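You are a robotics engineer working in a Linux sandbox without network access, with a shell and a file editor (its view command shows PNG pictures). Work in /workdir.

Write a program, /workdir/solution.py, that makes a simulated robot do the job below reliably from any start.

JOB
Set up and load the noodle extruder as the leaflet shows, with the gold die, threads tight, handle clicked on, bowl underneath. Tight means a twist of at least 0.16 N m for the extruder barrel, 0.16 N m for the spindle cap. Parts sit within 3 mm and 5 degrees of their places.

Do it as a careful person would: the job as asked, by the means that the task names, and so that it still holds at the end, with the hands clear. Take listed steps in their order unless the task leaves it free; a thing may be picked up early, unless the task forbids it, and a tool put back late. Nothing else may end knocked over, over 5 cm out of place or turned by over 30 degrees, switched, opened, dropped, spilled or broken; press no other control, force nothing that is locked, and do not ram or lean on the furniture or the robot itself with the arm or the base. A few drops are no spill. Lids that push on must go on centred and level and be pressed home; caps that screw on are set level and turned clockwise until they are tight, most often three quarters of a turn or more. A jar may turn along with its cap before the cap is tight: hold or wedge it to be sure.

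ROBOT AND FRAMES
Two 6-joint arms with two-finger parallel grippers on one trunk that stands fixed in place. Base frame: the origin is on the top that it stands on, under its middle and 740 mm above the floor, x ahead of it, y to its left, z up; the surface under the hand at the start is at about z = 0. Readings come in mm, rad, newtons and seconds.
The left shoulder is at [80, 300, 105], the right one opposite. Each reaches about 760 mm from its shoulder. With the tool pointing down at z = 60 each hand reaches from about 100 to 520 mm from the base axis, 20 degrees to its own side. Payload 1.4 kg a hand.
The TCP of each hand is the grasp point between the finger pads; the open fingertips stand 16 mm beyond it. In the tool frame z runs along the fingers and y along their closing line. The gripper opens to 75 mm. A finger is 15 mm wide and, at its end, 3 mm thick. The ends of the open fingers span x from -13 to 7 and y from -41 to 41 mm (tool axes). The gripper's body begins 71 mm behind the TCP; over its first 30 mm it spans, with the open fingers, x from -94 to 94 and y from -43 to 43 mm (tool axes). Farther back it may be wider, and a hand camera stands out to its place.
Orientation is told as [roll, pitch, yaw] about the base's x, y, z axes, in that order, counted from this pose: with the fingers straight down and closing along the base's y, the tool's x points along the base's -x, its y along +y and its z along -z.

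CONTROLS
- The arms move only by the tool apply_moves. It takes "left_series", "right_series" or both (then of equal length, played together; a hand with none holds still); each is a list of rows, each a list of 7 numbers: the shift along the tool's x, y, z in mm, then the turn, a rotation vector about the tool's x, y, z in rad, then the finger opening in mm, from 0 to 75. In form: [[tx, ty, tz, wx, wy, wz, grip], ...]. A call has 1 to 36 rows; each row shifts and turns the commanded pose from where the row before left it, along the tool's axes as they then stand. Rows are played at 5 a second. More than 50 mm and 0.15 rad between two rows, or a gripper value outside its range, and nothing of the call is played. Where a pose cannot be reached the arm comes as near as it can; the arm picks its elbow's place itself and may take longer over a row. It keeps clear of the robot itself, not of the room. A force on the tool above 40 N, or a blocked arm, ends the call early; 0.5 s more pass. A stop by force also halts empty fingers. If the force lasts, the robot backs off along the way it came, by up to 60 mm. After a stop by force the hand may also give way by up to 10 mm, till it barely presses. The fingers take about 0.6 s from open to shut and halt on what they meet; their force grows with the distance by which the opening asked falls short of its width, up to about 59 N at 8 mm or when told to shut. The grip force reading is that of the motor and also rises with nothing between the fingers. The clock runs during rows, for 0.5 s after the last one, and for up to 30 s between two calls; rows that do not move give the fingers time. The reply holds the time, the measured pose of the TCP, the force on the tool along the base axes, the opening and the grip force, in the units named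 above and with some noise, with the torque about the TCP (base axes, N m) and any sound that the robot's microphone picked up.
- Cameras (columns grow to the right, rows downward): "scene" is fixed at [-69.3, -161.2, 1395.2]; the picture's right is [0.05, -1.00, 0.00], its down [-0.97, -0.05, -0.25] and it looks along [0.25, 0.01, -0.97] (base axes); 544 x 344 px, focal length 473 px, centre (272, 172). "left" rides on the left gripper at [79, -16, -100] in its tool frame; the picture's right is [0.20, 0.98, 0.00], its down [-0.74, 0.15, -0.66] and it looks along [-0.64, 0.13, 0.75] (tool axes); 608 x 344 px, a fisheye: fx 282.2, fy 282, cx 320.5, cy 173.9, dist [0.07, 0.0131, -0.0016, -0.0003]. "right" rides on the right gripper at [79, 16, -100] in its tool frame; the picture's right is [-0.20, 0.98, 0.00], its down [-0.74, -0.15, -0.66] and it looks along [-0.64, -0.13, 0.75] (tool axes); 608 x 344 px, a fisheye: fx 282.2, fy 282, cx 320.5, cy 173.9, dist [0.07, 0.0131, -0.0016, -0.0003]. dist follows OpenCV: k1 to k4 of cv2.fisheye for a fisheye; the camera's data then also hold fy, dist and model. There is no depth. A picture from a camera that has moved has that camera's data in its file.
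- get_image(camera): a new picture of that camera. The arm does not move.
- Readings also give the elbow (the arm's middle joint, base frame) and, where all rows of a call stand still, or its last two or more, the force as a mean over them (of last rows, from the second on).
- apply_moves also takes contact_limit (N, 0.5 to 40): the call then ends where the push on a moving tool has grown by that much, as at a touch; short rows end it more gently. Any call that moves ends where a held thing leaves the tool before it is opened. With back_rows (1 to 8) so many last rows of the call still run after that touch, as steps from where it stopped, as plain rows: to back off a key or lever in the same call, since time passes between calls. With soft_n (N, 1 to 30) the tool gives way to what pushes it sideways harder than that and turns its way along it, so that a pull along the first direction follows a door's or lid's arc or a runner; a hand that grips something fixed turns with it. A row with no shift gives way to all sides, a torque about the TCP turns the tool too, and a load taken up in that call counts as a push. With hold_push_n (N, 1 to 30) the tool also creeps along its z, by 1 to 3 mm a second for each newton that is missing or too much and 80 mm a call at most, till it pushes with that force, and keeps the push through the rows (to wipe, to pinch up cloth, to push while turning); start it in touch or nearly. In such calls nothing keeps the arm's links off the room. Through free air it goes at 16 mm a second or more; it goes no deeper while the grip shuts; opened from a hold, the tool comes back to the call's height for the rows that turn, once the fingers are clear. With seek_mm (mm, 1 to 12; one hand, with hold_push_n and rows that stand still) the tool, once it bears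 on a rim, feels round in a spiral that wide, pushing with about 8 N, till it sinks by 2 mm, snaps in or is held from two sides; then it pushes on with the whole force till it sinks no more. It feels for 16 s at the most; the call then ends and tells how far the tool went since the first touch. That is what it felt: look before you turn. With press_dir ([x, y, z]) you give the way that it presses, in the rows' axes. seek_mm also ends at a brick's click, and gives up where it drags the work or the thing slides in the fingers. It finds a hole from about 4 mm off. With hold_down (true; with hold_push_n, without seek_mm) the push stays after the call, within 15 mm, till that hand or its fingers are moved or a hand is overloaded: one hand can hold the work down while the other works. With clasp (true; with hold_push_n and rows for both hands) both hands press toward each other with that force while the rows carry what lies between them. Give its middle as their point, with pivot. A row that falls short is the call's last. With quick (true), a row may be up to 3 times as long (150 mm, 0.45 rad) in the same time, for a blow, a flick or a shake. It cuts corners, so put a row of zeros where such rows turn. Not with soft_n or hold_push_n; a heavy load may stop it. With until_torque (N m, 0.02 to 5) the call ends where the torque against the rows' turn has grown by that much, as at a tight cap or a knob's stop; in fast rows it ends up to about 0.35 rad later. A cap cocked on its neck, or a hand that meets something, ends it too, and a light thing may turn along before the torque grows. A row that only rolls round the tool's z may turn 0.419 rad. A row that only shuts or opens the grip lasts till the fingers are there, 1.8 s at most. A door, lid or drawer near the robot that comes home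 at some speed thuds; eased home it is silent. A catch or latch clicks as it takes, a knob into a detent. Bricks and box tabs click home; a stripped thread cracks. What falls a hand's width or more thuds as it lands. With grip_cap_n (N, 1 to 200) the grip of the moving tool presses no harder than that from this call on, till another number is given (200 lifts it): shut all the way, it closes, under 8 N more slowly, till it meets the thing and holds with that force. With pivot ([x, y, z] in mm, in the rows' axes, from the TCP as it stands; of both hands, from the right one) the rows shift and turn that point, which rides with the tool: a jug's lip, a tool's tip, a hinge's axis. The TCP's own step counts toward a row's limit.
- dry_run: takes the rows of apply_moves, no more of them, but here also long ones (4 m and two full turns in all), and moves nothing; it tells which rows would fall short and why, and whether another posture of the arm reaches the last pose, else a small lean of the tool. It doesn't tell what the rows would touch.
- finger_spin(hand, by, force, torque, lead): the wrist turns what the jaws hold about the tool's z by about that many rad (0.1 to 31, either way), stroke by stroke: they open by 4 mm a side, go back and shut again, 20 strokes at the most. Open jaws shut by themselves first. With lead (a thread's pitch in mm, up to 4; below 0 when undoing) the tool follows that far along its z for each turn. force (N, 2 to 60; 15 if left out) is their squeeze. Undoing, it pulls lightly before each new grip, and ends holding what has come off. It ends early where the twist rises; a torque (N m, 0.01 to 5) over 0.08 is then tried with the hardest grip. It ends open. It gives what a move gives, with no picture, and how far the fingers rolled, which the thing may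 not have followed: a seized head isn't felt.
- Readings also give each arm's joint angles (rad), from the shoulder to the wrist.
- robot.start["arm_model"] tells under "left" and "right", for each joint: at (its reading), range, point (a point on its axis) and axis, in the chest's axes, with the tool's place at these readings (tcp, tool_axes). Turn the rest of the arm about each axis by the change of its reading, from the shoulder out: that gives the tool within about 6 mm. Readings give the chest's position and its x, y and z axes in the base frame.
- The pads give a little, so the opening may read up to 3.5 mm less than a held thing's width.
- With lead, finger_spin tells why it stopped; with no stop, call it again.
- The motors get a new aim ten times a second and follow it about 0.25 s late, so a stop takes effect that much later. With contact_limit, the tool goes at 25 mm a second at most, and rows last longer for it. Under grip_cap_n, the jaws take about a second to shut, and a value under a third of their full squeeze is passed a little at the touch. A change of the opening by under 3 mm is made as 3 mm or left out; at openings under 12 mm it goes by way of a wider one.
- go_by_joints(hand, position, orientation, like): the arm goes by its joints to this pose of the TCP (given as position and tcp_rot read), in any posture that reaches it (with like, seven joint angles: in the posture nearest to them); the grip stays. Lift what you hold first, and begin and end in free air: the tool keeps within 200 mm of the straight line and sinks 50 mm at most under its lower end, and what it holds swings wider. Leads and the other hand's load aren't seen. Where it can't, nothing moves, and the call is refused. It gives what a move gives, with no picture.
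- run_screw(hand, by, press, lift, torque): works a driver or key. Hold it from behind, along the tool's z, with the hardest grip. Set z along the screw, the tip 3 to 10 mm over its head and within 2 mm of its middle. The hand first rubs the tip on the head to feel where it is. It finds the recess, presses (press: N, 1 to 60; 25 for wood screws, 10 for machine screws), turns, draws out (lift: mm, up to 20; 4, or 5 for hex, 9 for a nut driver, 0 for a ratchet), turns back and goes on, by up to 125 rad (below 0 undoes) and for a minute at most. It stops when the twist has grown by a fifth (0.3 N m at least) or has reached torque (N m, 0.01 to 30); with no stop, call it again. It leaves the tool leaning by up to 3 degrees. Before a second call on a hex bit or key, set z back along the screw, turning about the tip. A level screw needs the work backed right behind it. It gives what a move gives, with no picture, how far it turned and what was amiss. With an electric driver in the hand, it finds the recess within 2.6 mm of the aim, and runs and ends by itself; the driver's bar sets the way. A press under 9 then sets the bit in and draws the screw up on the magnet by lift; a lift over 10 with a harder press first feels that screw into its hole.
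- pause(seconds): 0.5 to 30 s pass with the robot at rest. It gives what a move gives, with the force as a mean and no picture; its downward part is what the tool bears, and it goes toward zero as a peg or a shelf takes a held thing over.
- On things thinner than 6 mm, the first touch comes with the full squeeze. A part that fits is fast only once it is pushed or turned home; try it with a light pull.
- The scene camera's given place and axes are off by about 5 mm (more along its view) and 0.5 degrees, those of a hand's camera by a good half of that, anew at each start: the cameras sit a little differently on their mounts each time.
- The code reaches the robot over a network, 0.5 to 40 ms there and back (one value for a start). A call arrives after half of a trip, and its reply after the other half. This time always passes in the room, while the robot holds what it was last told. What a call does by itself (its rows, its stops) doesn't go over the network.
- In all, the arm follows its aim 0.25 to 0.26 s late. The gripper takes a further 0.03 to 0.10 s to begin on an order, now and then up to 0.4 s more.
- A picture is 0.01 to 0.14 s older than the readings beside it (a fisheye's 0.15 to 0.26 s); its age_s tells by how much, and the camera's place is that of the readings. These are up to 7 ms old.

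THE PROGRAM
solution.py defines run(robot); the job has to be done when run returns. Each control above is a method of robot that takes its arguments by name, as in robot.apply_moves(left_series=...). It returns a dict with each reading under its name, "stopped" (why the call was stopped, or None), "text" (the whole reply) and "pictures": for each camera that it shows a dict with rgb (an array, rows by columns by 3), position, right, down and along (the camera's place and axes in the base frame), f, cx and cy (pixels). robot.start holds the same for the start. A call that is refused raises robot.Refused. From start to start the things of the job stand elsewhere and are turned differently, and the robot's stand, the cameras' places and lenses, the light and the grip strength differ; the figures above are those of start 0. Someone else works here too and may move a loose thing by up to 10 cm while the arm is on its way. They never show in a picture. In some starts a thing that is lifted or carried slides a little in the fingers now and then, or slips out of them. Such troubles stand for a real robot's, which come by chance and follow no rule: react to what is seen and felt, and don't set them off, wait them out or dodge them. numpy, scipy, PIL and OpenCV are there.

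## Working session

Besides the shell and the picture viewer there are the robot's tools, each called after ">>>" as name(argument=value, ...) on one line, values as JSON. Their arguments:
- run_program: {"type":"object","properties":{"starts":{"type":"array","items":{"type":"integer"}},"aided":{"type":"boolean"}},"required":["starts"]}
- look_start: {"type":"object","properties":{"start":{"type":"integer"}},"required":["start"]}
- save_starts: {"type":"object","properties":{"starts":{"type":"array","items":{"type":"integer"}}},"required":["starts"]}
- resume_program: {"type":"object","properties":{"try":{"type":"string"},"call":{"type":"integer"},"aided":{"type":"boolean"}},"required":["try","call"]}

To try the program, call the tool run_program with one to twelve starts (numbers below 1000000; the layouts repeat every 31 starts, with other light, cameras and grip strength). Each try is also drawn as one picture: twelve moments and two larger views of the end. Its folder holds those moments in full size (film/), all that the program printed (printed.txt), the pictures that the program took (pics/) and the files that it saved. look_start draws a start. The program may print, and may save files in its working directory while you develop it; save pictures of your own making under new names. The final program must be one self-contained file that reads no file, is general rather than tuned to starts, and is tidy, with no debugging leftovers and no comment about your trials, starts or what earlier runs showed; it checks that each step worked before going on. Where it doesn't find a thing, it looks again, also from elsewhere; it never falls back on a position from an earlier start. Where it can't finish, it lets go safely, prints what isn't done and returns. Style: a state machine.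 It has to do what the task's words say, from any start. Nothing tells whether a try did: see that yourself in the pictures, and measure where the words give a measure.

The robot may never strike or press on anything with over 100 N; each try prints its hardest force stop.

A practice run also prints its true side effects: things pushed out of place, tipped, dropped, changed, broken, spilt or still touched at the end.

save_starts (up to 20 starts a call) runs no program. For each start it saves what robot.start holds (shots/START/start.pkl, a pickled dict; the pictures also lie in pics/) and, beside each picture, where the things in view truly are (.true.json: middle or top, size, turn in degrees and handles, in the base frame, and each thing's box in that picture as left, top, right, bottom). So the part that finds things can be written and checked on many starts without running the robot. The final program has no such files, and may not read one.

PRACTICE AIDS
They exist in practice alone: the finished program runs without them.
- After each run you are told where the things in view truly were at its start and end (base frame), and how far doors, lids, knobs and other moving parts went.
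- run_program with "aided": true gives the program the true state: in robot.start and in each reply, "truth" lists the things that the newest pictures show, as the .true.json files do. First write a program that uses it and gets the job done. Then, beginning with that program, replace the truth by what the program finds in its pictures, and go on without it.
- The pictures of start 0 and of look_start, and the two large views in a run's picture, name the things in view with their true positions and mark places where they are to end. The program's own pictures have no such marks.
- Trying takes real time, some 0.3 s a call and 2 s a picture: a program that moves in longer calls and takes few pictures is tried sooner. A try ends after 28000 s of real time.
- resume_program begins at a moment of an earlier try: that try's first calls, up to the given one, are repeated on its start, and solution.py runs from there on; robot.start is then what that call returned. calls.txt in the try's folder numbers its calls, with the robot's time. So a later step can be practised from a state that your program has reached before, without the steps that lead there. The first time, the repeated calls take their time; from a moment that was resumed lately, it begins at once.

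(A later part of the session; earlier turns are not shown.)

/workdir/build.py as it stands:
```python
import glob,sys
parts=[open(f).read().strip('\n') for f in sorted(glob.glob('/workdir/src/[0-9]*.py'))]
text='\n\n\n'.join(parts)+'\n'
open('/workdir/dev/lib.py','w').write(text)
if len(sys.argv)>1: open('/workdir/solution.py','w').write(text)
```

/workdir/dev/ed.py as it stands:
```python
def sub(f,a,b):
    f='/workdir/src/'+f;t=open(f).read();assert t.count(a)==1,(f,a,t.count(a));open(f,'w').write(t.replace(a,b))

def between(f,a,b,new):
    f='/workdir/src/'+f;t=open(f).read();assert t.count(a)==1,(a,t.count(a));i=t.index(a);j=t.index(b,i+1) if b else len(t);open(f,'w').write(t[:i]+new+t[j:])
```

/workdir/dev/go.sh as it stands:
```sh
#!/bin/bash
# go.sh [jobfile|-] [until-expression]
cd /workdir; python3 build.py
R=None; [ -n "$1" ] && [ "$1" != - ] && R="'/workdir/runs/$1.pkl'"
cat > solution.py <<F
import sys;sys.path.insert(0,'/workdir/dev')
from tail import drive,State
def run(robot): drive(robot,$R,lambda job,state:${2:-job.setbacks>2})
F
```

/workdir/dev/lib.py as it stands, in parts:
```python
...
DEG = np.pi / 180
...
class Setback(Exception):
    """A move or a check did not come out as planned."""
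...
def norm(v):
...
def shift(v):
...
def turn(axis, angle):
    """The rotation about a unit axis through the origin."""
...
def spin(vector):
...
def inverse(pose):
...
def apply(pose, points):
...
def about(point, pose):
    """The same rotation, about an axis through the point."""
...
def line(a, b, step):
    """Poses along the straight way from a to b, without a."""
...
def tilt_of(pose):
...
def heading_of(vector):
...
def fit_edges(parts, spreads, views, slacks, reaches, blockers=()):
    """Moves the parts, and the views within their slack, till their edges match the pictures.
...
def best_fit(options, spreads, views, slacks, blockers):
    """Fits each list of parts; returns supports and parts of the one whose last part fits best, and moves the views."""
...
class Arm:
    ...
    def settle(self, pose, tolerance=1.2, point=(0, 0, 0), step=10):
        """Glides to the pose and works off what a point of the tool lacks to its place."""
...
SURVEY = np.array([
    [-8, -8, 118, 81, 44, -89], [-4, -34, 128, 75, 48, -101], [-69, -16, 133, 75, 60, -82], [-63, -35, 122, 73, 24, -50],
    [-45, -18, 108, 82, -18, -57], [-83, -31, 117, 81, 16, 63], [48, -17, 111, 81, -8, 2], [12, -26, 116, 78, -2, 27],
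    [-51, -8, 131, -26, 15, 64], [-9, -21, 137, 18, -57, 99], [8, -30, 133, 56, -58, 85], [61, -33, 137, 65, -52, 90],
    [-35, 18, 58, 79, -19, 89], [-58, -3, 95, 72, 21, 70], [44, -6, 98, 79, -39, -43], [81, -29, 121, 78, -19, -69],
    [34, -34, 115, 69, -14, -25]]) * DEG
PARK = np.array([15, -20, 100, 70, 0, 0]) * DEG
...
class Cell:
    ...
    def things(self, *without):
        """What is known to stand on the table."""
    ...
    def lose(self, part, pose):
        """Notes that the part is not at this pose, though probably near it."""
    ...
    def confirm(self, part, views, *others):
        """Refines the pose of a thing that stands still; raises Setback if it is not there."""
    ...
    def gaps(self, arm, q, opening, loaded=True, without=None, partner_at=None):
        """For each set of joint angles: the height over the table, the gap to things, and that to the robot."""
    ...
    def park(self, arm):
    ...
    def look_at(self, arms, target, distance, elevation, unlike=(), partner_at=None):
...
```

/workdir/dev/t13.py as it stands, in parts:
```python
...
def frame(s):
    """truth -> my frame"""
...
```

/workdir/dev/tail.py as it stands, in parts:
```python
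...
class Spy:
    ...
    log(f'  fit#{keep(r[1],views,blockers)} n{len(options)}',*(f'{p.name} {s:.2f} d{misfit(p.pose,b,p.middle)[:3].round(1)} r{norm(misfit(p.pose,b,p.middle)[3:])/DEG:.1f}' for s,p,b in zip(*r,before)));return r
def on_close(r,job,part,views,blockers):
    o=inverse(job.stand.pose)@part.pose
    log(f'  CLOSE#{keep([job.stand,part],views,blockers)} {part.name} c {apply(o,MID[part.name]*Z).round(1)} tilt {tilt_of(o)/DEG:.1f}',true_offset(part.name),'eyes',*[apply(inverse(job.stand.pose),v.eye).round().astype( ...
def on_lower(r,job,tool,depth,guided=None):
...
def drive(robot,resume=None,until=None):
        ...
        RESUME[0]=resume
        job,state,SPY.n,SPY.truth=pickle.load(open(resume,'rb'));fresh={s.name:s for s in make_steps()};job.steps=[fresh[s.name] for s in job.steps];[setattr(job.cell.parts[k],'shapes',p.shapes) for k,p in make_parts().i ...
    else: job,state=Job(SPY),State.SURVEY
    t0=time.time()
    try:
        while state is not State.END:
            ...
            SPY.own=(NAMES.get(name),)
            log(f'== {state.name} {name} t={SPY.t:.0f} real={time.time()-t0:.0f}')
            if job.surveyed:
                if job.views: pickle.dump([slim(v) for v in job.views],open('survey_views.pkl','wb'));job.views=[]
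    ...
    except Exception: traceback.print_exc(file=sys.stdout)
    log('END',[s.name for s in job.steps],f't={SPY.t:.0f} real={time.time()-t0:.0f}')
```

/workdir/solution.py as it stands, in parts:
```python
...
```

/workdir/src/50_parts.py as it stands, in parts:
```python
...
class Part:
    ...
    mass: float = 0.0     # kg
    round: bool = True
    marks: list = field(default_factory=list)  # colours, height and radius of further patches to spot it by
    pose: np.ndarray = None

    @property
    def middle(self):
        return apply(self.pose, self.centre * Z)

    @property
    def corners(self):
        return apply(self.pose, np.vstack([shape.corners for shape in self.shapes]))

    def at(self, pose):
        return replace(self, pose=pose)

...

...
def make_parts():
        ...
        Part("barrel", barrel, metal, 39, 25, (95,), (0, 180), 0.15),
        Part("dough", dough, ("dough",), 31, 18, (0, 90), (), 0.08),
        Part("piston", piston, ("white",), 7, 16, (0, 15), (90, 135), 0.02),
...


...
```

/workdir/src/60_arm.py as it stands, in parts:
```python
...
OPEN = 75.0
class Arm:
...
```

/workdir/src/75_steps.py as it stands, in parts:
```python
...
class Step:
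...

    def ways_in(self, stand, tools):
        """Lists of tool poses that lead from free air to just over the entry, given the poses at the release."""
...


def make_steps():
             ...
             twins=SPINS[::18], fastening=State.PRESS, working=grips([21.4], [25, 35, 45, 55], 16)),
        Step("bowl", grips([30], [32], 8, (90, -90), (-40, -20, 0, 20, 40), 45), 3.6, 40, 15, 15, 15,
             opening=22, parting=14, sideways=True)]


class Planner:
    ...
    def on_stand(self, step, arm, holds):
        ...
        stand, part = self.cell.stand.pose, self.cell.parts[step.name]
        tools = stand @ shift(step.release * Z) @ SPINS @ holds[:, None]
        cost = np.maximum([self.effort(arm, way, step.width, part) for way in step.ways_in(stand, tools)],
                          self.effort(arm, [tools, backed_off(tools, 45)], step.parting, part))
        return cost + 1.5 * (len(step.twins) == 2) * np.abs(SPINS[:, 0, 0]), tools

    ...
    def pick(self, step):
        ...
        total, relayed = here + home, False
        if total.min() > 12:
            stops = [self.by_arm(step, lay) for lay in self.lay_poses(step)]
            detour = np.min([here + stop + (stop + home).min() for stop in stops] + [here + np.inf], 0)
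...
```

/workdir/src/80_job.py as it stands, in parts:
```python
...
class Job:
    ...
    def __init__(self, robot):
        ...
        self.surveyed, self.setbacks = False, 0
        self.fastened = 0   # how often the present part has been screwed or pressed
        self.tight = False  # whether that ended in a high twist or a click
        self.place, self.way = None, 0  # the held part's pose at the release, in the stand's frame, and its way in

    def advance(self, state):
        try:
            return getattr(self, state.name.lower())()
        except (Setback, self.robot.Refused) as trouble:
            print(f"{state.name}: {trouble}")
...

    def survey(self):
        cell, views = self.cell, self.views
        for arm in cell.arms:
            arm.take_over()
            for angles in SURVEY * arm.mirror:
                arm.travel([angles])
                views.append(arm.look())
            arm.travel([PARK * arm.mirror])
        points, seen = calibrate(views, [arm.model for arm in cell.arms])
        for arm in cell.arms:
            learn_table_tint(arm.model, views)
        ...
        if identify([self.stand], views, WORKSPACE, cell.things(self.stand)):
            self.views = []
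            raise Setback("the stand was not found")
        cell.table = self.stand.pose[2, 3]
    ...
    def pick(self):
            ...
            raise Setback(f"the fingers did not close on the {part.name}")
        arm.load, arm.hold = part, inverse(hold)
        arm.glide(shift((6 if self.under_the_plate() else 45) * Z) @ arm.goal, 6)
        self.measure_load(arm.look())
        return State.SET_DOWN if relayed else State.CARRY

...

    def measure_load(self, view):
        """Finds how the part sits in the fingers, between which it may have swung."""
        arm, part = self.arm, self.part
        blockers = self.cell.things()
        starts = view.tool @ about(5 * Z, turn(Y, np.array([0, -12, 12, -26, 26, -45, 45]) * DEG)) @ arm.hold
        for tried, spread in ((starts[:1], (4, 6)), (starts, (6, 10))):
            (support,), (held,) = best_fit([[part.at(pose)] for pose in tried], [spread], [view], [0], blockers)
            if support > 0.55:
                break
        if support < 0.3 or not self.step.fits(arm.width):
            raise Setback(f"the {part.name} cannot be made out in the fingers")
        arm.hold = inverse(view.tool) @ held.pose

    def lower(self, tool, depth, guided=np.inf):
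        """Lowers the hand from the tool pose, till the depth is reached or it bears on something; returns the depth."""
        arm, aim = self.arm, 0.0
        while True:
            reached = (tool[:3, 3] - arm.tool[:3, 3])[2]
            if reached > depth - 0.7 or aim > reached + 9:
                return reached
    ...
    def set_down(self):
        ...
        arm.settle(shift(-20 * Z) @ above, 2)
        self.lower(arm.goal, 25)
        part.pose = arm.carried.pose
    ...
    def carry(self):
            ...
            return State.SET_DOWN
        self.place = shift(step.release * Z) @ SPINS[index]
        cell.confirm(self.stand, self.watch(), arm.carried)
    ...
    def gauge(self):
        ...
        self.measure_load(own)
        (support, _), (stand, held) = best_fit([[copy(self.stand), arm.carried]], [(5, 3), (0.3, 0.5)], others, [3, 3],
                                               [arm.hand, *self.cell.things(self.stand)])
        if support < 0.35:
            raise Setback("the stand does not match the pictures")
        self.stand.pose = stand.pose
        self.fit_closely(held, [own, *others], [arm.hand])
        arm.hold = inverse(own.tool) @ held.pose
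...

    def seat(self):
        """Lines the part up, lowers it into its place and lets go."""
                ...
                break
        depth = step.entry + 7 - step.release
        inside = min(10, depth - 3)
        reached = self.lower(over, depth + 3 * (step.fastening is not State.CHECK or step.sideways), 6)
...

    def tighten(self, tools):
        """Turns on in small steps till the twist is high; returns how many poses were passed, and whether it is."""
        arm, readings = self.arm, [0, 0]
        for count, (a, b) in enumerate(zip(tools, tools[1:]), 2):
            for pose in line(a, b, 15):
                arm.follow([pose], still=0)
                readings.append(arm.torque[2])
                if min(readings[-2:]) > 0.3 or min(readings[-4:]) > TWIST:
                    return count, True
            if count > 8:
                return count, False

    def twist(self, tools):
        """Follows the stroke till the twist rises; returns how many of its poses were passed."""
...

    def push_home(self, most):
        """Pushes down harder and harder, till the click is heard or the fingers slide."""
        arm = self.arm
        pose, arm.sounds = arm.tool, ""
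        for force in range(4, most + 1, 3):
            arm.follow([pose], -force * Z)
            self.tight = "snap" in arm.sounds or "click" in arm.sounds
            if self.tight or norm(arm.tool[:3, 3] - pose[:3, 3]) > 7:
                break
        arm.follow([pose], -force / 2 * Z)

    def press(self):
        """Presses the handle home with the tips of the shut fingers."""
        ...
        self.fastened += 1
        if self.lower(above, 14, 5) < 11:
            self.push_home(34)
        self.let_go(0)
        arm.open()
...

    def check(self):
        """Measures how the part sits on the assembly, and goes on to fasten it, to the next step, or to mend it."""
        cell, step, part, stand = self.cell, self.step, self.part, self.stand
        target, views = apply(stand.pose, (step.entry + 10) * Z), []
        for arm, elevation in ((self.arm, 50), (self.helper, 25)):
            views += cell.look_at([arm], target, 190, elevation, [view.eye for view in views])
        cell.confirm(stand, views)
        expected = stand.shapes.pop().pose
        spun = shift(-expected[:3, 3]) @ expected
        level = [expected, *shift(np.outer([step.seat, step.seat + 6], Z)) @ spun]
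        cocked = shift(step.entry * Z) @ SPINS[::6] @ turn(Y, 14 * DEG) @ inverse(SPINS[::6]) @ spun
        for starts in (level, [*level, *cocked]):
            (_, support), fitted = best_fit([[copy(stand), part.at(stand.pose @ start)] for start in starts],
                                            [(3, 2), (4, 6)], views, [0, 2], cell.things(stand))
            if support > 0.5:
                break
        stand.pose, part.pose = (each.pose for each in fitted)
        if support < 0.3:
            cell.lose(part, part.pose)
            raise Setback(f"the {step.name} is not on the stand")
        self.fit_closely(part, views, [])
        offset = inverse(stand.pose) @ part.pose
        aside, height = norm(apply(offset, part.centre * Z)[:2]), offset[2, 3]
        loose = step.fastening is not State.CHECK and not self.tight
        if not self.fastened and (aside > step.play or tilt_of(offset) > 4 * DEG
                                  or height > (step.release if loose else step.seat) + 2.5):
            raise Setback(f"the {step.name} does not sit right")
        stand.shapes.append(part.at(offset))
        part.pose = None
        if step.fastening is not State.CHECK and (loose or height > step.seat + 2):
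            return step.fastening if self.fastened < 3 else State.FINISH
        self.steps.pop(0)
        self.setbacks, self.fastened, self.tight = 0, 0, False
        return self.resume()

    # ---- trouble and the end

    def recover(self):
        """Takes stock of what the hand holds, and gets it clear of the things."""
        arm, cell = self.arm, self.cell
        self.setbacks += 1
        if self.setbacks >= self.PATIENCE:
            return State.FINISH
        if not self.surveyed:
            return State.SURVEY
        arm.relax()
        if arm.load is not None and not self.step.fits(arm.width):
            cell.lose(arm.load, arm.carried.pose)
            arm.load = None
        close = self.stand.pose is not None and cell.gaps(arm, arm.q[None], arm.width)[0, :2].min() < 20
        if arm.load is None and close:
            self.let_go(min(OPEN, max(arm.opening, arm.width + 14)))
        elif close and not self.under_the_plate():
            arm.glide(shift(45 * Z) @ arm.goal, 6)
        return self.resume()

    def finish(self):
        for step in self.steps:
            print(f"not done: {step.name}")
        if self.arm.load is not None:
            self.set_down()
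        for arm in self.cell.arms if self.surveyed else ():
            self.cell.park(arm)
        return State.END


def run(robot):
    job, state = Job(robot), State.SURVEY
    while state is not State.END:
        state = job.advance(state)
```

```bash
cd /workdir; python3 - <<'E'
import sys;sys.path.insert(0,'dev')
from ed import *
sub('50_parts.py','''    round: bool = True
''','''    round: bool = True
    soft: bool = False
''')
sub('50_parts.py','''(0, 90), (), 0.08),''','''(0, 90), (), 0.08, soft=True),''')
sub('50_parts.py','''Part("dough", dough, ("dough",), 31, 18,''','''Part("dough", dough, ("dough",), 31, 19,''')
between('60_arm.py','''    @property
    def carried(self):''','''    @property
    def hand(self):''','''    @property
    def carried(self):
        """The load at its place, as the fingers have squashed it."""
        load, pose = self.load, self.tool @ self.hold
        if not load.soft:
            return load.at(pose)
        squash = np.diag([1, np.clip((self.width + 0.5) / (2 * load.radius), 0.7, 1), 1, 1])
        return replace(load, shapes=[load.at(squash)], pose=pose)

''')
sub('75_steps.py','''grips([30], [32], 8, (90, -90), (-40, -20, 0, 20, 40), 45), 3.6, 40, 15, 15, 15,
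             opening=22, parting=14, sideways=True)]''','''grips([31], [18], 8, (90, -90), (-25, -35, -45), 45), 3.6, 40, 15, 15, 15,
             opening=22, parting=14, sideways=True)]''')
sub('75_steps.py','''    def ways_in(self, stand, tools):''','''    @property
    def places(self):
        """The part's poses at the release, in the stand's frame; the bowl's make room for the hand by leaning to it."""
        return shift(self.release * Z) @ SPINS @ turn(Y, -3 * DEG * self.sideways)

    def ways_in(self, stand, tools):''')
sub('75_steps.py','tools = stand @ shift(step.release * Z) @ SPINS @ holds[:, None]','tools = stand @ step.places @ holds[:, None]')
sub('75_steps.py','cost + 1.5 * (len(step.twins) == 2) * np.abs(SPINS[:, 0, 0])','cost + 2.5 * (not part.round) * np.abs(SPINS[:, 0, 0])')
sub('80_job.py','self.place = shift(step.release * Z) @ SPINS[index]','self.place = step.places[index]')
between('80_job.py','    def survey(self):','        points, seen = calibrate','''    def survey(self):
        """Looks at the whole table from above, calibrates the arms by that, and finds the things."""
        cell, views, self.views = self.cell, self.views, []
        for arm in cell.arms:
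            arm.take_over()
            for angles in SURVEY * arm.mirror + cell.random.uniform(-3, 3, SURVEY.shape) * DEG * (self.setbacks > 0):
                arm.travel([angles])
                views.append(arm.look())
            arm.travel([PARK * arm.mirror])
''')
sub('80_job.py','''            self.views = []
            raise Setback("the stand was not found")''','''            raise Setback("the stand was not found")''')
between('80_job.py','    def measure_load(self, view):','    def lower(self','''    def measure_load(self, view):
        """Finds how the part sits in the fingers, in which it may have shifted or swung."""
        arm, fits = self.arm, []
        wobbles = spin(self.cell.random.normal(0, 5 * DEG, (20, 3)))
        swings = turn(Y, np.array([-12, 12, -24, 24, -36, 36, -50, 50, -70, 70]) * DEG)
        for changes, spread, doubt in ((np.eye(4)[None], (4, 6), 0), (wobbles, (4, 8), 0.04), (swings, (6, 10), 0.1)):
            starts = [[arm.carried.at(pose)] for pose in view.tool @ about(5 * Z, changes) @ arm.hold]
            (support,), (held,) = best_fit(starts, [spread], [view], [0], self.cell.things())
            fits.append((support - doubt, held))
            if support > 0.6:
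                break
        merit, held = max(fits, key=first)
        if merit < 0.3 or not self.step.fits(arm.width):
            raise Setback(f"the {held.name} cannot be made out in the fingers")
        arm.hold = inverse(view.tool) @ held.pose

''')
sub('80_job.py','if reached > depth - 0.7 or aim > reached + 9:','if reached > depth - 0.7 or aim > reached + 9 or arm.force[2] > 22:')
sub('80_job.py','    def lower(self, tool, depth, guided=np.inf):\n        """Lowers the hand from the tool pose, till the depth is reached or it bears on something; returns the depth."""',
 '    def lower(self, tool, depth, guided):\n        """Lowers the hand from the tool pose, till the depth is reached or it bears on something; returns the depth.\n\n        Over the first `guided` mm, where nothing can be in the way, the hand is steered back to its line.\n        """')
sub('80_job.py','self.lower(arm.goal, 25)','self.lower(arm.goal, 25, 8)')
sub('80_job.py','[(5, 3), (0.3, 0.5)], others','[(5, 3), (0.3, 1.5)], others')
sub('80_job.py','''        if support < 0.35:
            raise Setback("the stand does not match the pictures")''','''        if support < 0.42:
            raise Setback("the stand does not match the pictures")''')
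sub('80_job.py','''        self.fastened = 0
        if step.fastening is State.PRESS:
            self.push_home(22)
        self.stand.shapes.append(self.part.at(self.place))
        self.part.pose = None
        self.let_go(step.parting)
        return State.CHECK
''','''        self.mount(self.place)
        if step.fastening is State.PRESS:
            self.push_home(22)
        self.let_go(step.parting)
        return State.CHECK

    def mount(self, place):
        """Notes the part as one with the stand."""
        self.stand.shapes.append(self.part.at(place))
        self.part.pose = self.arm.load = None
''')
sub('80_job.py','''        arm.load, arm.hold = part, inverse(hold)
''','''        arm.load, arm.hold, arm.sounds = part, inverse(hold), ""
        self.fastened, self.tight = 0, False
''')
between('80_job.py','    def tighten(self, tools):','    def twist(self','''    def tighten(self, tools):
        """Turns on in small steps till the twist is high; returns how many poses were passed, and whether it is."""
        arm, readings = self.arm, [0, 0]
        for count, (a, b) in enumerate(zip(tools, tools[1:9]), 2):
            for pose in line(a, b, 15):
                arm.follow([pose], still=0)
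                readings.append(arm.torque[2])
                if min(readings[-2:]) > 0.3 or min(readings[-4:]) > TWIST:
                    return count, True
        return count, False

''')
between('80_job.py','    def push_home(self, most):','    def press(self):','''    def push_home(self, most):
        """Pushes down harder and harder, till the click is heard or the fingers slide; returns the force."""
        arm, pose = self.arm, self.arm.tool
        for force in range(4, most + 1, 3):
            arm.follow([pose], -force * Z)
            self.tight = "snap" in arm.sounds or "click" in arm.sounds
            if self.tight or norm(arm.tool[:3, 3] - pose[:3, 3]) > 5 + force / 4:
                break
        arm.follow([pose], -force / 2 * Z)
        return force

''')
sub('80_job.py','''        if self.lower(above, 14, 5) < 11:
            self.push_home(34)
''','''        arm.sounds = ""
        if self.lower(above, 14, 5) < 11 and self.push_home(34) > 30 and self.fastened > 1:
            self.tight = True
''')
between('80_job.py','    def check(self):','    # ---- trouble','''    def check(self):
        """Measures how the part sits on the assembly, and goes on to fasten it, to the next step, or to mend it."""
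        cell, step, part, stand = self.cell, self.step, self.part, self.stand
        loose = step.fastening is not State.CHECK and not self.tight
        target, views = apply(stand.pose, (step.entry + 10) * Z), []
        for _ in range(2):
            for arm, elevation in ((self.arm, 50), (self.helper, 25)):
                views += cell.look_at([arm], target, 190, elevation, [view.eye for view in views])
            cell.confirm(stand, views)
            support, offset = self.measure_mounted(views)
            aside, height = norm(apply(offset, part.centre * Z)[:2]), offset[2, 3]
            right = (support > 0.35 and aside < step.play and tilt_of(offset) < 4 * DEG
                     and height < (step.release if loose else step.seat) + 3)
            if right:
                break
        stand.shapes.pop()
        if support < 0.35:
            cell.lose(part, stand.pose)
            raise Setback(f"the {step.name} is not on the stand")
        if not right and not self.fastened:
            part.pose = stand.pose @ offset
            raise Setback(f"the {step.name} does not sit right")
        level = np.clip(height, step.seat, step.release) if loose else step.seat
        self.mount(shift(level * Z) @ turn(Z, heading_of(offset[:3, 0])))
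        if loose or not right:
            return step.fastening if self.fastened < 4 else State.FINISH
        self.steps.pop(0)
        self.setbacks = 0
        return self.resume()

    def measure_mounted(self, views):
        """How well the part just mounted matches the views, and its pose in the stand's frame."""
        step, stand, expected = self.step, self.stand, self.mounted.pose
        beneath = replace(stand, shapes=stand.shapes[:-1])
        spun = shift(-expected[:3, 3]) @ expected
        level = [expected, *shift(np.outer([step.seat, step.seat + 6], Z)) @ spun]
        cocked = shift(step.entry * Z) @ SPINS[::6] @ turn(Y, 14 * DEG) @ inverse(SPINS[::6]) @ spun
        for starts in (level, [*level, *cocked]):
            options = [[copy(beneath), self.part.at(stand.pose @ start)] for start in starts]
            (_, support), (fitted, part) = best_fit(options, [(3, 2), (4, 6)], views, [0] + [2] * (len(views) - 1),
                                                    self.cell.things(stand))
            if support > 0.5:
                break
        stand.pose = self.fit_closely(fitted, part, views, [])
        return support, inverse(stand.pose) @ part.pose

''')
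between('80_job.py','        self.stand.pose = stand.pose\n        self.fit_closely(held','    def seat(self):','''        self.stand.pose = self.fit_closely(stand, held, [own, *others], [arm.hand])
        arm.hold = inverse(own.tool) @ held.pose

    def fit_closely(self, stand, part, views, blockers):
        """Refines the part together with the top of the assembly, where it goes; returns the stand's pose."""
        high = [shape.corners[:, 2].max() > self.step.entry - 12.5 for shape in stand.shapes]
        top, rest = (replace(stand, shapes=[shape for shape, up in zip(stand.shapes, high) if up == wanted])
                     for wanted in (True, False))
        fit_edges([top, part], [(1, 0.1), (2, 4)], views, [0] + [1] * (len(views) - 1), (3, 2.5, 2, 1.5, 1.5),
                  blockers + [rest] * bool(rest.shapes))
        return top.pose

''')
between('80_job.py','    def recover(self):','def run(robot):','''    def recover(self):
        """Takes stock of what the hand holds, and gets it clear of the things."""
        arm, cell = self.arm, self.cell
        self.setbacks += 1
        if self.setbacks >= self.PATIENCE:
            return State.FINISH
        if not self.surveyed:
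            return State.SURVEY
        arm.relax()
        if arm.load is not None and not self.step.fits(arm.width):
            dropped = arm.carried
            if self.stand.pose is not None and norm((dropped.middle - self.stand.middle)[:2]) < 15:
                self.mount(self.step.places[0])
            else:
                cell.lose(arm.load, dropped.pose)
                arm.load = None
        close = self.stand.pose is not None and cell.gaps(arm, arm.q[None], arm.width)[0, :2].min() < 20
        if arm.load is None and close:
            self.let_go(min(OPEN, max(arm.opening, arm.width + 14)))
        elif close and not self.under_the_plate():
            arm.glide(shift(45 * Z) @ arm.goal, 6)
        return self.resume()

    def finish(self):
        """Tells what is not done, puts down what is held, and takes the hands away."""
        for step in self.steps:
            print(f"not done: {step.name}")
        if self.arm.load is not None:
            try:
                self.set_down()
            except Setback:
                self.lower(self.arm.tool, self.arm.tool[2, 3], 0)
                self.let_go(self.step.opening)
        for arm in self.cell.arms if self.surveyed else ():
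            self.cell.park(arm)
        return State.END


''')
E
python3 - <<'E'
t=open('/workdir/dev/tail.py').read()
t=t.replace("def on_close(r,job,part,views,blockers):\n    o=inverse(job.stand.pose)@part.pose","def on_close(r,job,stand,part,views,blockers):\n    o=inverse(r)@part.pose").replace("keep([job.stand,part],views,blockers)","keep([stand.at(r),part],views,blockers)")
t=t.replace("apply(inverse(job.stand.pose),v.eye)","apply(inverse(r),v.eye)")
t=t.replace("[setattr(job.cell.parts[k],'shapes',p.shapes) for k,p in make_parts().items() if k!='stand']","[job.cell.parts[k].__dict__.update({a:b for a,b in p.__dict__.items() if a!='pose'}) for k,p in make_parts().items() if k!='stand']")
t=t.replace("real={time.time()-t0:.0f}')\n            if job.surveyed","real={time.time()-t0:.0f} cpu={time.process_time():.0f}')\n            if job.surveyed")
t=t.replace("    t0=time.time()\n    try:","    t0=time.time();import cProfile;pr=cProfile.Profile();pr.enable()\n    try:").replace("    log('END',","    pr.disable();pr.dump_stats('prof')\n    log('END',")
open('/workdir/dev/tail.py','w').write(t)
E
dev/go.sh 032_start33/jobs/860
```

```text
(no output)
```

>>> resume_program(try="032_start33", call=860, aided=true)

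```text
start 33: the program ran to its end; ended at 1996 s after 160 calls; force stops 0; side effects: none; picture: runs/034_start33/film.png
truly, at the start (base frame, mm): noodle extruder stand middle [293.0, 13.0, 47.0], turned -86.0 degrees; round hole die middle [336.0, 371.0, 19.0], turned 93.0 degrees; buckwheat dough roll middle [255.0, -199.0, 39.0], turned 100.0 degrees; extruder piston middle [356.0, -120.0, 18.0], turned -76.0 degrees; blue noodle bowl middle [295.0, -397.0, 26.0], turned -90.0 degrees; extruder barrel middle [320.0, 172.0, 36.0], turned 74.0 degrees; spindle cap middle [389.0, 294.0, 29.0], turned 171.0 degrees; spindle handle middle [300.0, -301.0, 19.0], turned -90.0 degrees; dough board middle [300.0, -295.0, 4.0], turned -90.0 degrees; extruder parts board middle [296.0, 301.0, 4.0], turned -88.0 degrees; slotted die middle [281.0, 429.0, 19.0], turned -88.0 degrees; purple towel middle [641.0, -440.0, 23.0], its own corners [[645.0, -359.0, 3.0], [530.0, -457.0, 9.0], [741.0, -499.0, 3.0], [609.0, -366.0, 48.0]], 27% lying open; noodle extruder leaflet middle [530.0, -16.0, 133.0], turned -84.0 degrees
truly, at the end (base frame, mm): noodle extruder stand middle [293.0, 13.0, 47.0], turned -86.0 degrees; blue noodle bowl middle [298.0, 14.0, 35.0], turned 31.0 degrees; extruder barrel middle [298.0, 13.0, 120.0], turned 141.0 degrees; spindle cap middle [298.0, 13.0, 193.0], turned 91.0 degrees; spindle handle middle [298.0, 13.0, 239.0], turned -79.0 degrees; dough board middle [300.0, -295.0, 4.0], turned -90.0 degrees; slotted die middle [281.0, 429.0, 19.0], turned -88.0 degrees; extruder parts board middle [296.0, 301.0, 4.0], turned -88.0 degrees; purple towel middle [641.0, -440.0, 23.0], its own corners [[645.0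, -359.0, 3.0], [530.0, -457.0, 9.0], [741.0, -499.0, 3.0], [609.0, -366.0, 48.0]], 27% lying open; noodle extruder leaflet middle [530.0, -16.0, 133.0], turned -84.0 degrees
```

```bash
cd /workdir; cut -c1-200 $(ls -d runs/* | tail -1)/out.txt
```

```text
[860] == PICK bowl t=0 real=0 cpu=0
[860]   plan right lean 48 relay False
[866]   fit#1 n2 bowl 0.68 d[-1.2 -1.9  2.5] r0.5
[869]   fit#2 n2 bowl 0.55 d[-0.3  1.1  0.7] r0.4
[870]   settled [-0.1  0.9  0.5]
[872]   shut right 3.7 (0.1, 36.4)
[875]   fit#3 n1 bowl 0.60 d[-0.5  4.2  0.5] r1.3
[875]   fit#4 n20 bowl 0.64 d[-1.1  3.8 -1.5] r8.1
[875] == CARRY bowl t=1667 real=40 cpu=3
[878]   fit#5 n2 stand 0.68 d[-0.9 -4.   1.1] r0.3
[892]   fit#6 n1 bowl 0.64 d[-0.4  0.4 -0.4] r0.2
[892]   fit#7 n1 stand 0.68 d[-0.1  0.6  1.3] r0.2 bowl 0.73 d[-0. -0. -0.] r0.8
[892]   CLOSE#8 bowl c [ -0.5 -98.4  70.2] tilt 2.1 true c [ -0.4 -97.2  69.5] tilt 3 eyes [ 106 -199   94] [-265   70  140] [-190 -184  139]
[897] == SEAT bowl t=1725 real=148 cpu=10
[905]   fit#9 n1 bowl 0.59 d[-1.4 -0.7  0.5] r0.5
[905]   fit#10 n20 bowl 0.60 d[-1.2 -1.1  5.3] r7.6
[905]   fit#11 n1 stand 0.67 d[-3.8 -1.6 -0.9] r0.3 bowl 0.58 d[ 0. -0. -0.] r1.2
[905]   CLOSE#12 bowl c [-3.8  2.9 42.8] tilt 3.8 true c [-3.5  2.3 41.5] tilt 4 eyes [103 -96  65] [-191 -184  138] [-114  108  297]
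[910]   settled [ 0.3  0.3 -0. ]
[917]   fit#13 n1 bowl 0.59 d[ 0.1 -0.2  0.1] r0.0
[917]   fit#14 n20 bowl 0.60 d[3.3 4.1 1.7] r5.1
[917]   fit#15 n10 bowl 0.22 d[-6.  -0.4 18.4] r64.7
[917]   fit#16 n1 stand 0.67 d[-1.4 -0.9 -0.6] r0.5 bowl 0.63 d[ 0. -0. -0.] r0.4
[917]   CLOSE#17 bowl c [-0.3  0.7 40.4] tilt 3.0 true c [ 1.3 -0.1 38.5] tilt 3 eyes [106 -99  64] [-114  109  297] [-218 -205  168]
[920]   settled [ 0.1 -0.3 -0. ]
[928]   lower 5.5/10.0 off [3.7 5.6] F [-3.4 -2.8  7.2]
[931] == CHECK bowl t=1773 real=246 cpu=18
[937]   fit#18 n2 stand 0.56 d[ 5.7  2.5 -0.1] r0.5
[937]   fit#19 n3 stand 0.61 d[ 0.2  0.1 -0.1] r0.1 bowl 0.59 d[5.2 4.2 4. ] r0.8
[937]   CLOSE#20 bowl c [-4.8  4.  36.9] tilt 2.3 true c [-4.4  3.3 34.5] tilt 0 eyes [ 106 -162  210] [-265  -52  171]
[946]   fit#21 n2 stand 0.55 d[-0.1 -0.1  0. ] r0.1
[946]   fit#22 n3 stand 0.62 d[ 0.1  0.1 -0. ] r0.2 bowl 0.54 d[3.4 3.8 1.7] r3.0
[946]   CLOSE#23 bowl c [-4.6  2.9 35. ] tilt 0.7 true c [-4.4  3.3 34.5] tilt 0 eyes [ 106 -162  210] [-266  -52  171] [146 107 269] [-115 -233  109]
CHECK: the bowl does not sit right
[946] == RECOVER bowl t=1826 real=307 cpu=29
[947] == PICK bowl t=1832 real=312 cpu=29
[947]   plan right lean 48 relay True
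[954]   fit#24 n2 bowl 0.67 d[-1.9  0.3  1.7] r2.0
[957]   fit#25 n2 bowl 0.57 d[-0.2  0.6 -0.3] r0.5
[958]   settled [ 0.4 -0.4  1.7]
[960]   shut right 4.1 (0.0, 35.7)
[963]   fit#26 n1 bowl 0.52 d[ 1.3 -1.1 -0.4] r0.9
[963]   fit#27 n20 bowl 0.51 d[ 0.6 -1.8  4.1] r7.3
[963]   fit#28 n10 bowl 0.43 d[ 3.  -8.3 -0.8] r28.2
[963] == SET_DOWN bowl t=1867 real=355 cpu=34
SET_DOWN: no free way for the right arm
[963] == RECOVER bowl t=1867 real=360 cpu=38
[964] == CARRY bowl t=1875 real=371 cpu=38
[967]   fit#29 n2 stand 0.63 d[-3.9 -4.5 -1.5] r0.6
[967] == SEAT bowl t=1882 real=384 cpu=39
[975]   fit#30 n1 bowl 0.52 d[ 0.1  0.2 -0.2] r0.4
[975]   fit#31 n20 bowl 0.52 d[ 0.6  2.3 -3.1] r6.9
[975]   fit#32 n10 bowl 0.37 d[ 2.  -7.2  0.5] r25.5
[975]   fit#33 n1 stand 0.65 d[2.9 2.  1.1] r0.4 bowl 0.58 d[-0. -0. -0.] r0.8
[975]   CLOSE#34 bowl c [-7.1  2.9 40.7] tilt 1.3 true c [-5.5  2.4 38.5] tilt 2 eyes [117  58  79] [-268  -66  173] [  52 -268  229]
[981]   settled [-0.  -0.3 -0.5]
[989]   fit#35 n1 bowl 0.45 d[ 0.3 -0.4 -0. ] r0.2
[989]   fit#36 n20 bowl 0.49 d[-1.1  2.2  0.9] r6.1
[989]   fit#37 n10 bowl 0.38 d[ 2.7 -7.9  1.2] r25.0
[989]   fit#38 n1 stand 0.69 d[0.2 0.  1.9] r0.4 bowl 0.56 d[ 0.  -0.  -0.1] r0.8
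[989]   CLOSE#39 bowl c [ 0.3  1.5 38.4] tilt 3.6 true c [ 1.4  0.9 37.5] tilt 4 eyes [124  60  72] [  53 -267  229] [-247   -1  196]
[999]   settled [-1.2 -1.  -1.7]
[1007]   lower 6.2/10.0 off [1.3 1.4] F [ 0.9 -2.7  8.9]
[1010] == CHECK bowl t=1953 real=512 cpu=50
[1017]   fit#40 n2 stand 0.57 d[-0.6  2.  -1.5] r0.4
[1017]   fit#41 n3 stand 0.62 d[-0.2 -0.1  0.1] r0.1 bowl 0.68 d[-1.1  0.4  1.9] r3.1
[1017]   CLOSE#42 bowl c [-0.6  0.2 35.2] tilt 0.3 true c [-0.6  0.1 34.5] tilt 0 eyes [  79 -131  203] [-254   22  189]
[1017] == FINISH  t=1974 real=537 cpu=56
[1020] END [] t=1996 real=557
```

```bash
cd /workdir; python3 - <<'E'
import sys;sys.path.insert(0,'dev')
from ed import *
between('80_job.py','        depth = step.entry + 7 - step.release\n','        self.mount(self.place)','''        if step.sideways:
            arm.settle(shift(-5 * Z) @ over, 0.9, foot, 2)
        else:
            self.insert(over)
''')
sub('80_job.py','''    def mount(self, place):''','''    def insert(self, over):
        step = self.step
        depth = step.entry + 7 - step.release
        reached = self.lower(over, depth + 3 * (step.fastening is not State.CHECK), 6)
        if reached < 10:
            self.rub(over, 10)
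            reached = self.lower(over, depth, -np.inf)
        if reached < 10:
            raise Setback(f"the {step.name} does not go in")

    def mount(self, place):''')
sub('80_job.py','return State.SET_DOWN if relayed else State.CARRY','return State.SET_DOWN if relayed and not self.under_the_plate() else State.CARRY')
sub('75_steps.py','        if total.min() > 12:\n','        if total.min() > 12 and not (step.sideways and np.isfinite(total.min())):\n')
sub('80_job.py','return State.SET_DOWN if relayed and not self.under_the_plate() else State.CARRY','return State.SET_DOWN if relayed else State.CARRY')
E
dev/go.sh - 'job.setbacks>3'
```

```text
(no output)
```

>>> run_program(starts=[46,53,57,61], aided=true)

```text
start 46: the program ran to its end; ended at 1856 s after 870 calls; force stops 0; side effects: none; picture: runs/035_start46/film.png
truly, at the start (base frame, mm): noodle extruder stand middle [262.0, 2.0, 47.0], turned -77.0 degrees; round hole die middle [261.0, 214.0, 19.0], turned 177.0 degrees; buckwheat dough roll middle [345.0, -197.0, 39.0], turned 49.0 degrees; extruder piston middle [241.0, -231.0, 20.0], turned -99.0 degrees; blue noodle bowl middle [295.0, -397.0, 26.0], turned -90.0 degrees; extruder barrel middle [433.0, 386.0, 28.0], turned -125.0 degrees; spindle cap middle [399.0, 273.0, 37.0], turned 94.0 degrees; spindle handle middle [300.0, -301.0, 19.0], turned -90.0 degrees; extruder parts board middle [328.0, 315.0, 4.0], turned -92.0 degrees; dough board middle [300.0, -295.0, 4.0], turned -90.0 degrees; slotted die middle [322.0, 443.0, 19.0], turned -92.0 degrees; purple towel middle [641.0, -440.0, 23.0], its own corners [[645.0, -359.0, 3.0], [530.0, -457.0, 9.0], [741.0, -499.0, 3.0], [609.0, -366.0, 48.0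]], 27% lying open; noodle extruder leaflet middle [562.0, -14.0, 133.0], turned -86.0 degrees
truly, at the end (base frame, mm): noodle extruder stand middle [263.0, 4.0, 47.0], turned -78.0 degrees; blue noodle bowl middle [266.0, 3.0, 35.0], turned 31.0 degrees; extruder barrel middle [268.0, 5.0, 120.0], turned 75.0 degrees; spindle cap middle [268.0, 5.0, 193.0], turned 81.0 degrees; spindle handle middle [268.0, 5.0, 239.0], turned -68.0 degrees; extruder parts board middle [328.0, 315.0, 4.0], turned -92.0 degrees; slotted die middle [322.0, 443.0, 19.0], turned -92.0 degrees; dough board middle [300.0, -295.0, 4.0], turned -90.0 degrees; noodle extruder leaflet middle [562.0, -14.0, 133.0], turned -86.0 degrees
truly, parts that move: noodle press thickness dial turns from 0 (shut) to 100 (open) degrees: 0 at the start, 0 to 0 on the way, 0 at the end

start 53: the program ran to its end; ended at 1413 s after 573 calls; force stops 0; side effects: none; picture: runs/035_start53/film.png
truly, at the start (base frame, mm): noodle extruder stand middle [293.0, -115.0, 47.0], turned -85.0 degrees; round hole die middle [221.0, 261.0, 15.0], turned 96.0 degrees; buckwheat dough roll middle [358.0, -255.0, 39.0], turned 166.0 degrees; extruder piston middle [247.0, -326.0, 16.0], turned 70.0 degrees; blue noodle bowl middle [399.0, -546.0, 23.0], turned 22.0 degrees; extruder barrel middle [381.0, 61.0, 32.0], turned 28.0 degrees; spindle cap middle [349.0, 193.0, 37.0], turned -70.0 degrees; spindle handle middle [324.0, -400.0, 19.0], turned -94.0 degrees; slotted die middle [305.0, 335.0, 19.0], turned -97.0 degrees; dough board middle [324.0, -394.0, 4.0], turned -94.0 degrees; extruder parts board middle [300.0, 207.0, 4.0], turned -97.0 degrees; noodle extruder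 leaflet middle [545.0, -123.0, 133.0], turned -91.0 degrees; purple towel middle [641.0, -540.0, 23.0], its own corners [[645.0, -459.0, 3.0], [530.0, -557.0, 9.0], [741.0, -599.0, 3.0], [609.0, -466.0, 48.0]], 27% lying open
truly, at the end (base frame, mm): noodle extruder stand middle [271.0, -135.0, 47.0], turned -91.0 degrees; buckwheat dough roll middle [276.0, -136.0, 115.0], turned 120.0 degrees; extruder piston middle [247.0, -326.0, 16.0], turned 70.0 degrees; blue noodle bowl middle [399.0, -546.0, 23.0], turned 22.0 degrees; extruder barrel middle [276.0, -135.0, 120.0], turned -18.0 degrees; spindle cap middle [349.0, 193.0, 37.0], turned -91.0 degrees; spindle handle middle [324.0, -400.0, 19.0], turned -94.0 degrees; slotted die middle [305.0, 335.0, 19.0], turned -97.0 degrees; extruder parts board middle [300.0, 207.0, 4.0], turned -97.0 degrees

start 57: the program ran to its end; ended at 1576 s after 635 calls; force stops 0; side effects: none; picture: runs/035_start57/film.png
truly, at the start (base frame, mm): noodle extruder stand middle [325.0, 221.0, 47.0], turned -78.0 degrees; round hole die middle [381.0, 414.0, 19.0], turned -175.0 degrees; buckwheat dough roll middle [337.0, 49.0, 39.0], turned 25.0 degrees; extruder piston middle [228.0, 5.0, 18.0], turned -173.0 degrees; blue noodle bowl middle [385.0, -202.0, 23.0], turned -48.0 degrees; extruder barrel middle [111.0, 473.0, 28.0], turned -111.0 degrees; spindle cap middle [384.0, 516.0, 37.0], turned 55.0 degrees; spindle handle middle [300.0, -101.0, 19.0], turned -90.0 degrees; noodle extruder leaflet middle [562.0, 230.0, 133.0], turned -86.0 degrees; dough board middle [300.0, -95.0, 4.0], turned -90.0 degrees; extruder parts board middle [308.0, 515.0, 4.0], turned -85.0 degrees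; purple towel middle [641.0, -240.0, 23.0], its own corners [[645.0, -159.0, 3.0], [530.0, -257.0, 9.0], [741.0, -299.0, 3.0], [609.0, -166.0, 48.0]], 27% lying open; slotted die middle [286.0, 641.0, 19.0], turned -85.0 degrees
truly, at the end (base frame, mm): noodle extruder stand middle [253.0, 209.0, 47.0], turned -77.0 degrees; round hole die middle [259.0, 211.0, 92.0], turned -172.0 degrees; buckwheat dough roll middle [337.0, 49.0, 39.0], turned 25.0 degrees; extruder piston middle [228.0, 5.0, 18.0], turned -173.0 degrees; blue noodle bowl middle [385.0, -202.0, 23.0], turned -48.0 degrees; extruder barrel middle [111.0, 473.0, 28.0], turned -111.0 degrees; spindle cap middle [376.0, 523.0, 37.0], turned 138.0 degrees; spindle handle middle [300.0, -101.0, 19.0], turned -90.0 degrees; extruder parts board middle [308.0, 515.0, 4.0], turned -85.0 degrees; noodle extruder leaflet middle [562.0, 230.0, 133.0], turned -86.0 degrees; slotted die middle [286.0, 641.0, 19.0], turned -85.0 degrees; dough board middle [300.0, -95.0, 4.0], turned -90.0 degrees; purple towel middle [641.0, -240.0, 23.0], its own corners [[645.0, -159.0, 3.0], [530.0, -257.0, 9.0], [741.0, -299.0, 3.0], [609.0, -166.0, 48.0]], 27% lying open

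start 61: the program ran to its end; ended at 1584 s after 631 calls; force stops 0; side effects: none; picture: runs/035_start61/film.png
truly, at the start (base frame, mm): noodle extruder stand middle [225.0, -49.0, 47.0], turned -91.0 degrees; round hole die middle [350.0, 1.0, 11.0], turned 18.0 degrees; buckwheat dough roll middle [193.0, -188.0, 39.0], turned -45.0 degrees; extruder piston middle [306.0, -272.0, 20.0], turned -41.0 degrees; blue noodle bowl middle [329.0, -445.0, 24.0], turned -170.0 degrees; extruder barrel middle [444.0, 375.0, 28.0], turned -97.0 degrees; spindle cap middle [275.0, 166.0, 37.0], turned 36.0 degrees; spindle handle middle [250.0, -351.0, 19.0], turned -90.0 degrees; extruder parts board middle [274.0, 261.0, 4.0], turned -88.0 degrees; dough board middle [250.0, -345.0, 4.0], turned -90.0 degrees; slotted die middle [259.0, 389.0, 19.0], turned -88.0 degrees; noodle extruder leaflet middle [529.0, -39.0, 133.0], turned -91.0 degrees; purple towel middle [591.0, -490.0, 23.0], its own corners [[595.0, -409.0, 3.0], [480.0, -507.0, 9.0], [691.0, -549.0, 3.0], [559.0, -416.0, 48.0]], 27% lying open; noodle press thickness dial middle [798.0, 290.0, 150.0], turned to 0.0 degrees (shut 0.0, open 100.0)
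truly, at the end (base frame, mm): noodle extruder stand middle [207.0, -75.0, 47.0], turned -91.0 degrees; buckwheat dough roll middle [214.0, -75.0, 115.0], turned 7.0 degrees; extruder piston middle [306.0, -272.0, 20.0], turned -41.0 degrees; blue noodle bowl middle [329.0, -445.0, 24.0], turned -170.0 degrees; extruder barrel middle [212.0, -76.0, 120.0], turned -76.0 degrees; spindle cap middle [275.0, 166.0, 37.0], turned 36.0 degrees; spindle handle middle [250.0, -351.0, 19.0], turned -90.0 degrees; slotted die middle [259.0, 389.0, 19.0], turned -88.0 degrees; dough board middle [250.0, -345.0, 4.0], turned -90.0 degrees; extruder parts board middle [274.0, 261.0, 4.0], turned -88.0 degrees; purple towel middle [591.0, -490.0, 23.0], its own corners [[595.0, -409.0, 3.0], [480.0, -507.0, 9.0], [691.0, -549.0, 3.0], [559.0, -416.0, 48.0]], 27% lying open; noodle extruder leaflet middle [529.0, -39.0, 133.0], turned -91.0 degrees
truly, parts that move: noodle press thickness dial turns from 0 (shut) to 100 (open) degrees: 0 at the start, 0 to 0 on the way, 0 at the end
```

```bash
cd /workdir; for d in $(ls -d runs/* | tail -4); do echo $d; grep -vE "fit#|settled|push|twist|CLOSE|shut|lower|plan" $d/out.txt | cut -c1-150 | awk '/==/{printf "%s%s:%s ", $1,$3,substr($4,1,3);next}{print "\n" $0}'; done
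```

```text
runs/035_start46
[0]SURVEY:gol 
[114]   identify {'stand': [268.0, 10.0, 6.0]}

[114]   identify {'bowl': [309.0, -389.0, 26.0], 'handle': [311.0, -292.0, 16.0], 'gold die': [255.0, 220.0, 15.0], 'slotted die': [307.0, 449.0, 18.0
[117]PICK:gol [130]CARRY:gol [148]SEAT:gol [173]CHECK:gol [179]PICK:bar 
[195]   STOP stopped in row 9 (left hand): the held thing left the tool; the commanded pose is now the measured one [-0.02, 0.11, -0.03] [-0.01, 0.01,

PICK: stopped in row 9 (left hand): the held thing left the tool; the commanded pose is now the measured one
[196]RECOVER:bar [197]FIND:bar 
[211]   identify {'barrel': [418.0, 399.0, 26.0]}
[211]PICK:bar 
[224]   STOP stopped in row 5 (left hand): the held thing left the tool; the commanded pose is now the measured one [0.03, -0.02, -0.03] [-0.04, 0.0, 

PICK: stopped in row 5 (left hand): the held thing left the tool; the commanded pose is now the measured one
[225]RECOVER:bar [226]FIND:bar 
[241]   identify {'barrel': [416.0, 400.0, 26.0]}
[241]PICK:bar [255]CARRY:bar [270]SEAT:bar 
[296]   RUB [ 0.2 -0.7 12.5]
[299]CHECK:bar [306]SCREW:bar 
[358]   STOP stopped in row 6 (left hand): the torque grew by the amount asked; the commanded pose is now the measured one [-0.13, -0.01, -0.19] [0.02
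0.41[372]:== [380]PICK:dou [396]CARRY:dou [414]SEAT:dou [444]CHECK:dou [450]PICK:pis [469]CARRY:pis [484]SEAT:pis [505]CHECK:pis [512]PICK:cap [526]CARRY:cap [541]SEAT:cap 
[565]   RUB [ 1.8  1.9 13. ]
[568]CHECK:cap [574]SCREW:cap 
[631]   STOP stopped in row 15 (left hand): the torque grew by the amount asked; the commanded pose is now the measured one [-0.1, 0.01, -0.34] [0.03,
0.33[645]:== [652]PICK:han [670]SET_DOWN:han [687]PICK:han [702]CARRY:han [724]SEAT:han 
[753]   heard : snap
[757]CHECK:han [764]PICK:bow [781]CARRY:bow [800]SEAT:bow 
SEAT: the bowl cannot be made out in the fingers
[808]RECOVER:bow [812]CHECK:bow 
CHECK: the bowl does not sit right
[827]RECOVER:bow [828]PICK:bow 
[845]   STOP stopped in row 2 (right hand): the arm was blocked (forearm on something outside); the commanded pose is now the measured one [0.0, 0.0, 

PICK: stopped in row 2 (right hand): the arm was blocked (forearm on something outside); the commanded pose is now the measured one
[846]RECOVER:bow [850]PICK:bow 
[865]   STOP stopped in row 2 (right hand): the arm was blocked (forearm on something outside); the commanded pose is now the measured one [0.04, 0.01

PICK: stopped in row 2 (right hand): the arm was blocked (forearm on something outside); the commanded pose is now the measured one
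[866]RECOVER:bow [870]PICK:bow 
[870] END ['bowl'] t=1856 real=2456
runs/035_start53
[0]SURVEY:gol 
[114]   identify {'stand': [307.0, -112.0, 5.0]}

[114]   identify {'bowl': [417.0, -542.0, 23.0], 'handle': [338.0, -397.0, 17.0], 'gold die': [224.0, 260.0, 12.0], 'slotted die': [304.0, 335.0, 18.0
[117]PICK:gol 
[127]   TRUTH moved extruder barrel [381.0, 61.0, 32.0] -> [403.0, 24.0, 28.0] 28.0 -54.0

[128]   TRUTH moved extruder barrel [403.0, 24.0, 28.0] -> [414.0, 6.0, 28.0] -54.0 -48.0
[131]CARRY:gol [146]SEAT:gol [166]CHECK:gol [172]PICK:bar 
PICK: the barrel is not where it was
[179]RECOVER:bar [180]FIND:bar 
[194]   identify {'barrel': [421.0, 9.0, 24.0]}
[194]PICK:bar [209]CARRY:bar [225]SEAT:bar [254]CHECK:bar [260]SCREW:bar 
[313]   STOP stopped in row 14 (right hand): the torque grew by the amount asked; the commanded pose is now the measured one [0.01, 0.0, -0.01] [0.01,
0.220.11:0.1 [339]PICK:dou [356]CARRY:dou [372]SEAT:dou 
[399]   TRUTH moved noodle extruder stand [293.0, -115.0, 47.0] -> [271.0, -135.0, 47.0] -85.0 -91.0

[399]   TRUTH moved round hole die [298.0, -114.0, 92.0] -> [276.0, -135.0, 92.0] 14.0 7.0

[399]   TRUTH moved extruder barrel [298.0, -114.0, 120.0] -> [276.0, -135.0, 120.0] -15.0 -18.0
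[399]CHECK:dou 
CHECK: the stand is not where it was
[406]RECOVER:dou [407]FIND:dou 
[424]   identify {'stand': None}

[496]   identify {'stand': None}

FIND: the stand was not found
[496]RECOVER:dou [497]FIND:dou 
[512]   identify {'stand': None}

FIND: the right arm fell short
[568]RECOVER:dou [569]FIND:dou 
FIND: the right arm fell short
[571]RECOVER:dou 
RECOVER: the right arm fell short
[573]RECOVER:dou 
[573] END ['dough', 'piston', 'cap', 'handle', 'bowl'] t=1413 real=1709
runs/035_start57
[0]SURVEY:gol 
[2]   TRUTH moved noodle extruder stand [325.0, 221.0, 47.0] -> [253.0, 209.0, 47.0] -78.0 -77.0

[114]   identify {'stand': [268.0, 213.0, 7.0]}

[114]   identify {'bowl': [401.0, -199.0, 22.0], 'handle': [314.0, -99.0, 15.0], 'gold die': [388.0, 418.0, 13.0], 'slotted die': None, 'barrel': None
[117]PICK:gol 
[131]   TRUTH moved spindle cap [384.0, 516.0, 37.0] -> [380.0, 519.0, 37.0] 55.0 139.0

[132]   TRUTH moved spindle cap [380.0, 519.0, 37.0] -> [376.0, 523.0, 37.0] 139.0 138.0
[135]CARRY:gol [151]SEAT:gol [174]CHECK:gol [181]FIND:bar 
[294]   identify {'barrel': None}

FIND: the barrel was not found
[294]RECOVER:bar [295]FIND:bar 
[408]   identify {'barrel': None}

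FIND: the barrel was not found
[408]RECOVER:bar [409]FIND:bar 
[521]   identify {'barrel': None}

FIND: the barrel was not found
[521]RECOVER:bar [522]FIND:bar 
[634]   identify {'barrel': None}

FIND: the barrel was not found
[634]RECOVER:bar [635]FIND:bar 
[635] END ['barrel', 'dough', 'piston', 'cap', 'handle', 'bowl'] t=1576 real=1743
runs/035_start61
[0]SURVEY:gol 
[114]   identify {'stand': [229.0, -44.0, 7.0]}

[114]   identify {'bowl': [333.0, -441.0, 22.0], 'handle': [252.0, -347.0, 16.0], 'gold die': [349.0, 6.0, 5.0], 'slotted die': [253.0, 393.0, 18.0], 
[117]PICK:gol [134]CARRY:gol [148]SEAT:gol [173]CHECK:gol [181]PICK:bar [195]CARRY:bar [214]SEAT:bar [243]CHECK:bar [251]SCREW:bar 
[305]   STOP stopped in row 10 (left hand): the torque grew by the amount asked; the commanded pose is now the measured one [-0.07, 0.01, -0.26] [-0.0
0.32[324]:== [331]PICK:dou [347]CARRY:dou [364]SEAT:dou 
[397]   TRUTH moved noodle extruder stand [225.0, -49.0, 47.0] -> [207.0, -75.0, 47.0] -91.0 -91.0

[397]   TRUTH moved round hole die [230.0, -49.0, 92.0] -> [213.0, -75.0, 92.0] 51.0 51.0

[397]   TRUTH moved extruder barrel [230.0, -49.0, 120.0] -> [212.0, -76.0, 120.0] -76.0 -76.0
[397]CHECK:dou 
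CHECK: the stand is not where it was
[404]RECOVER:dou [405]FIND:dou 
[422]   identify {'stand': None}

[469]   identify {'stand': None}

FIND: the stand was not found
[469]RECOVER:dou [470]FIND:dou 
[483]   identify {'stand': None}

[548]   identify {'stand': None}

FIND: the stand was not found
[548]RECOVER:dou [549]FIND:dou 
[562]   identify {'stand': None}

[630]   identify {'stand': None}

FIND: the stand was not found
[630]RECOVER:dou [631]FIND:dou 
[631] END ['dough', 'piston', 'cap', 'handle', 'bowl'] t=1584 real=1935
```

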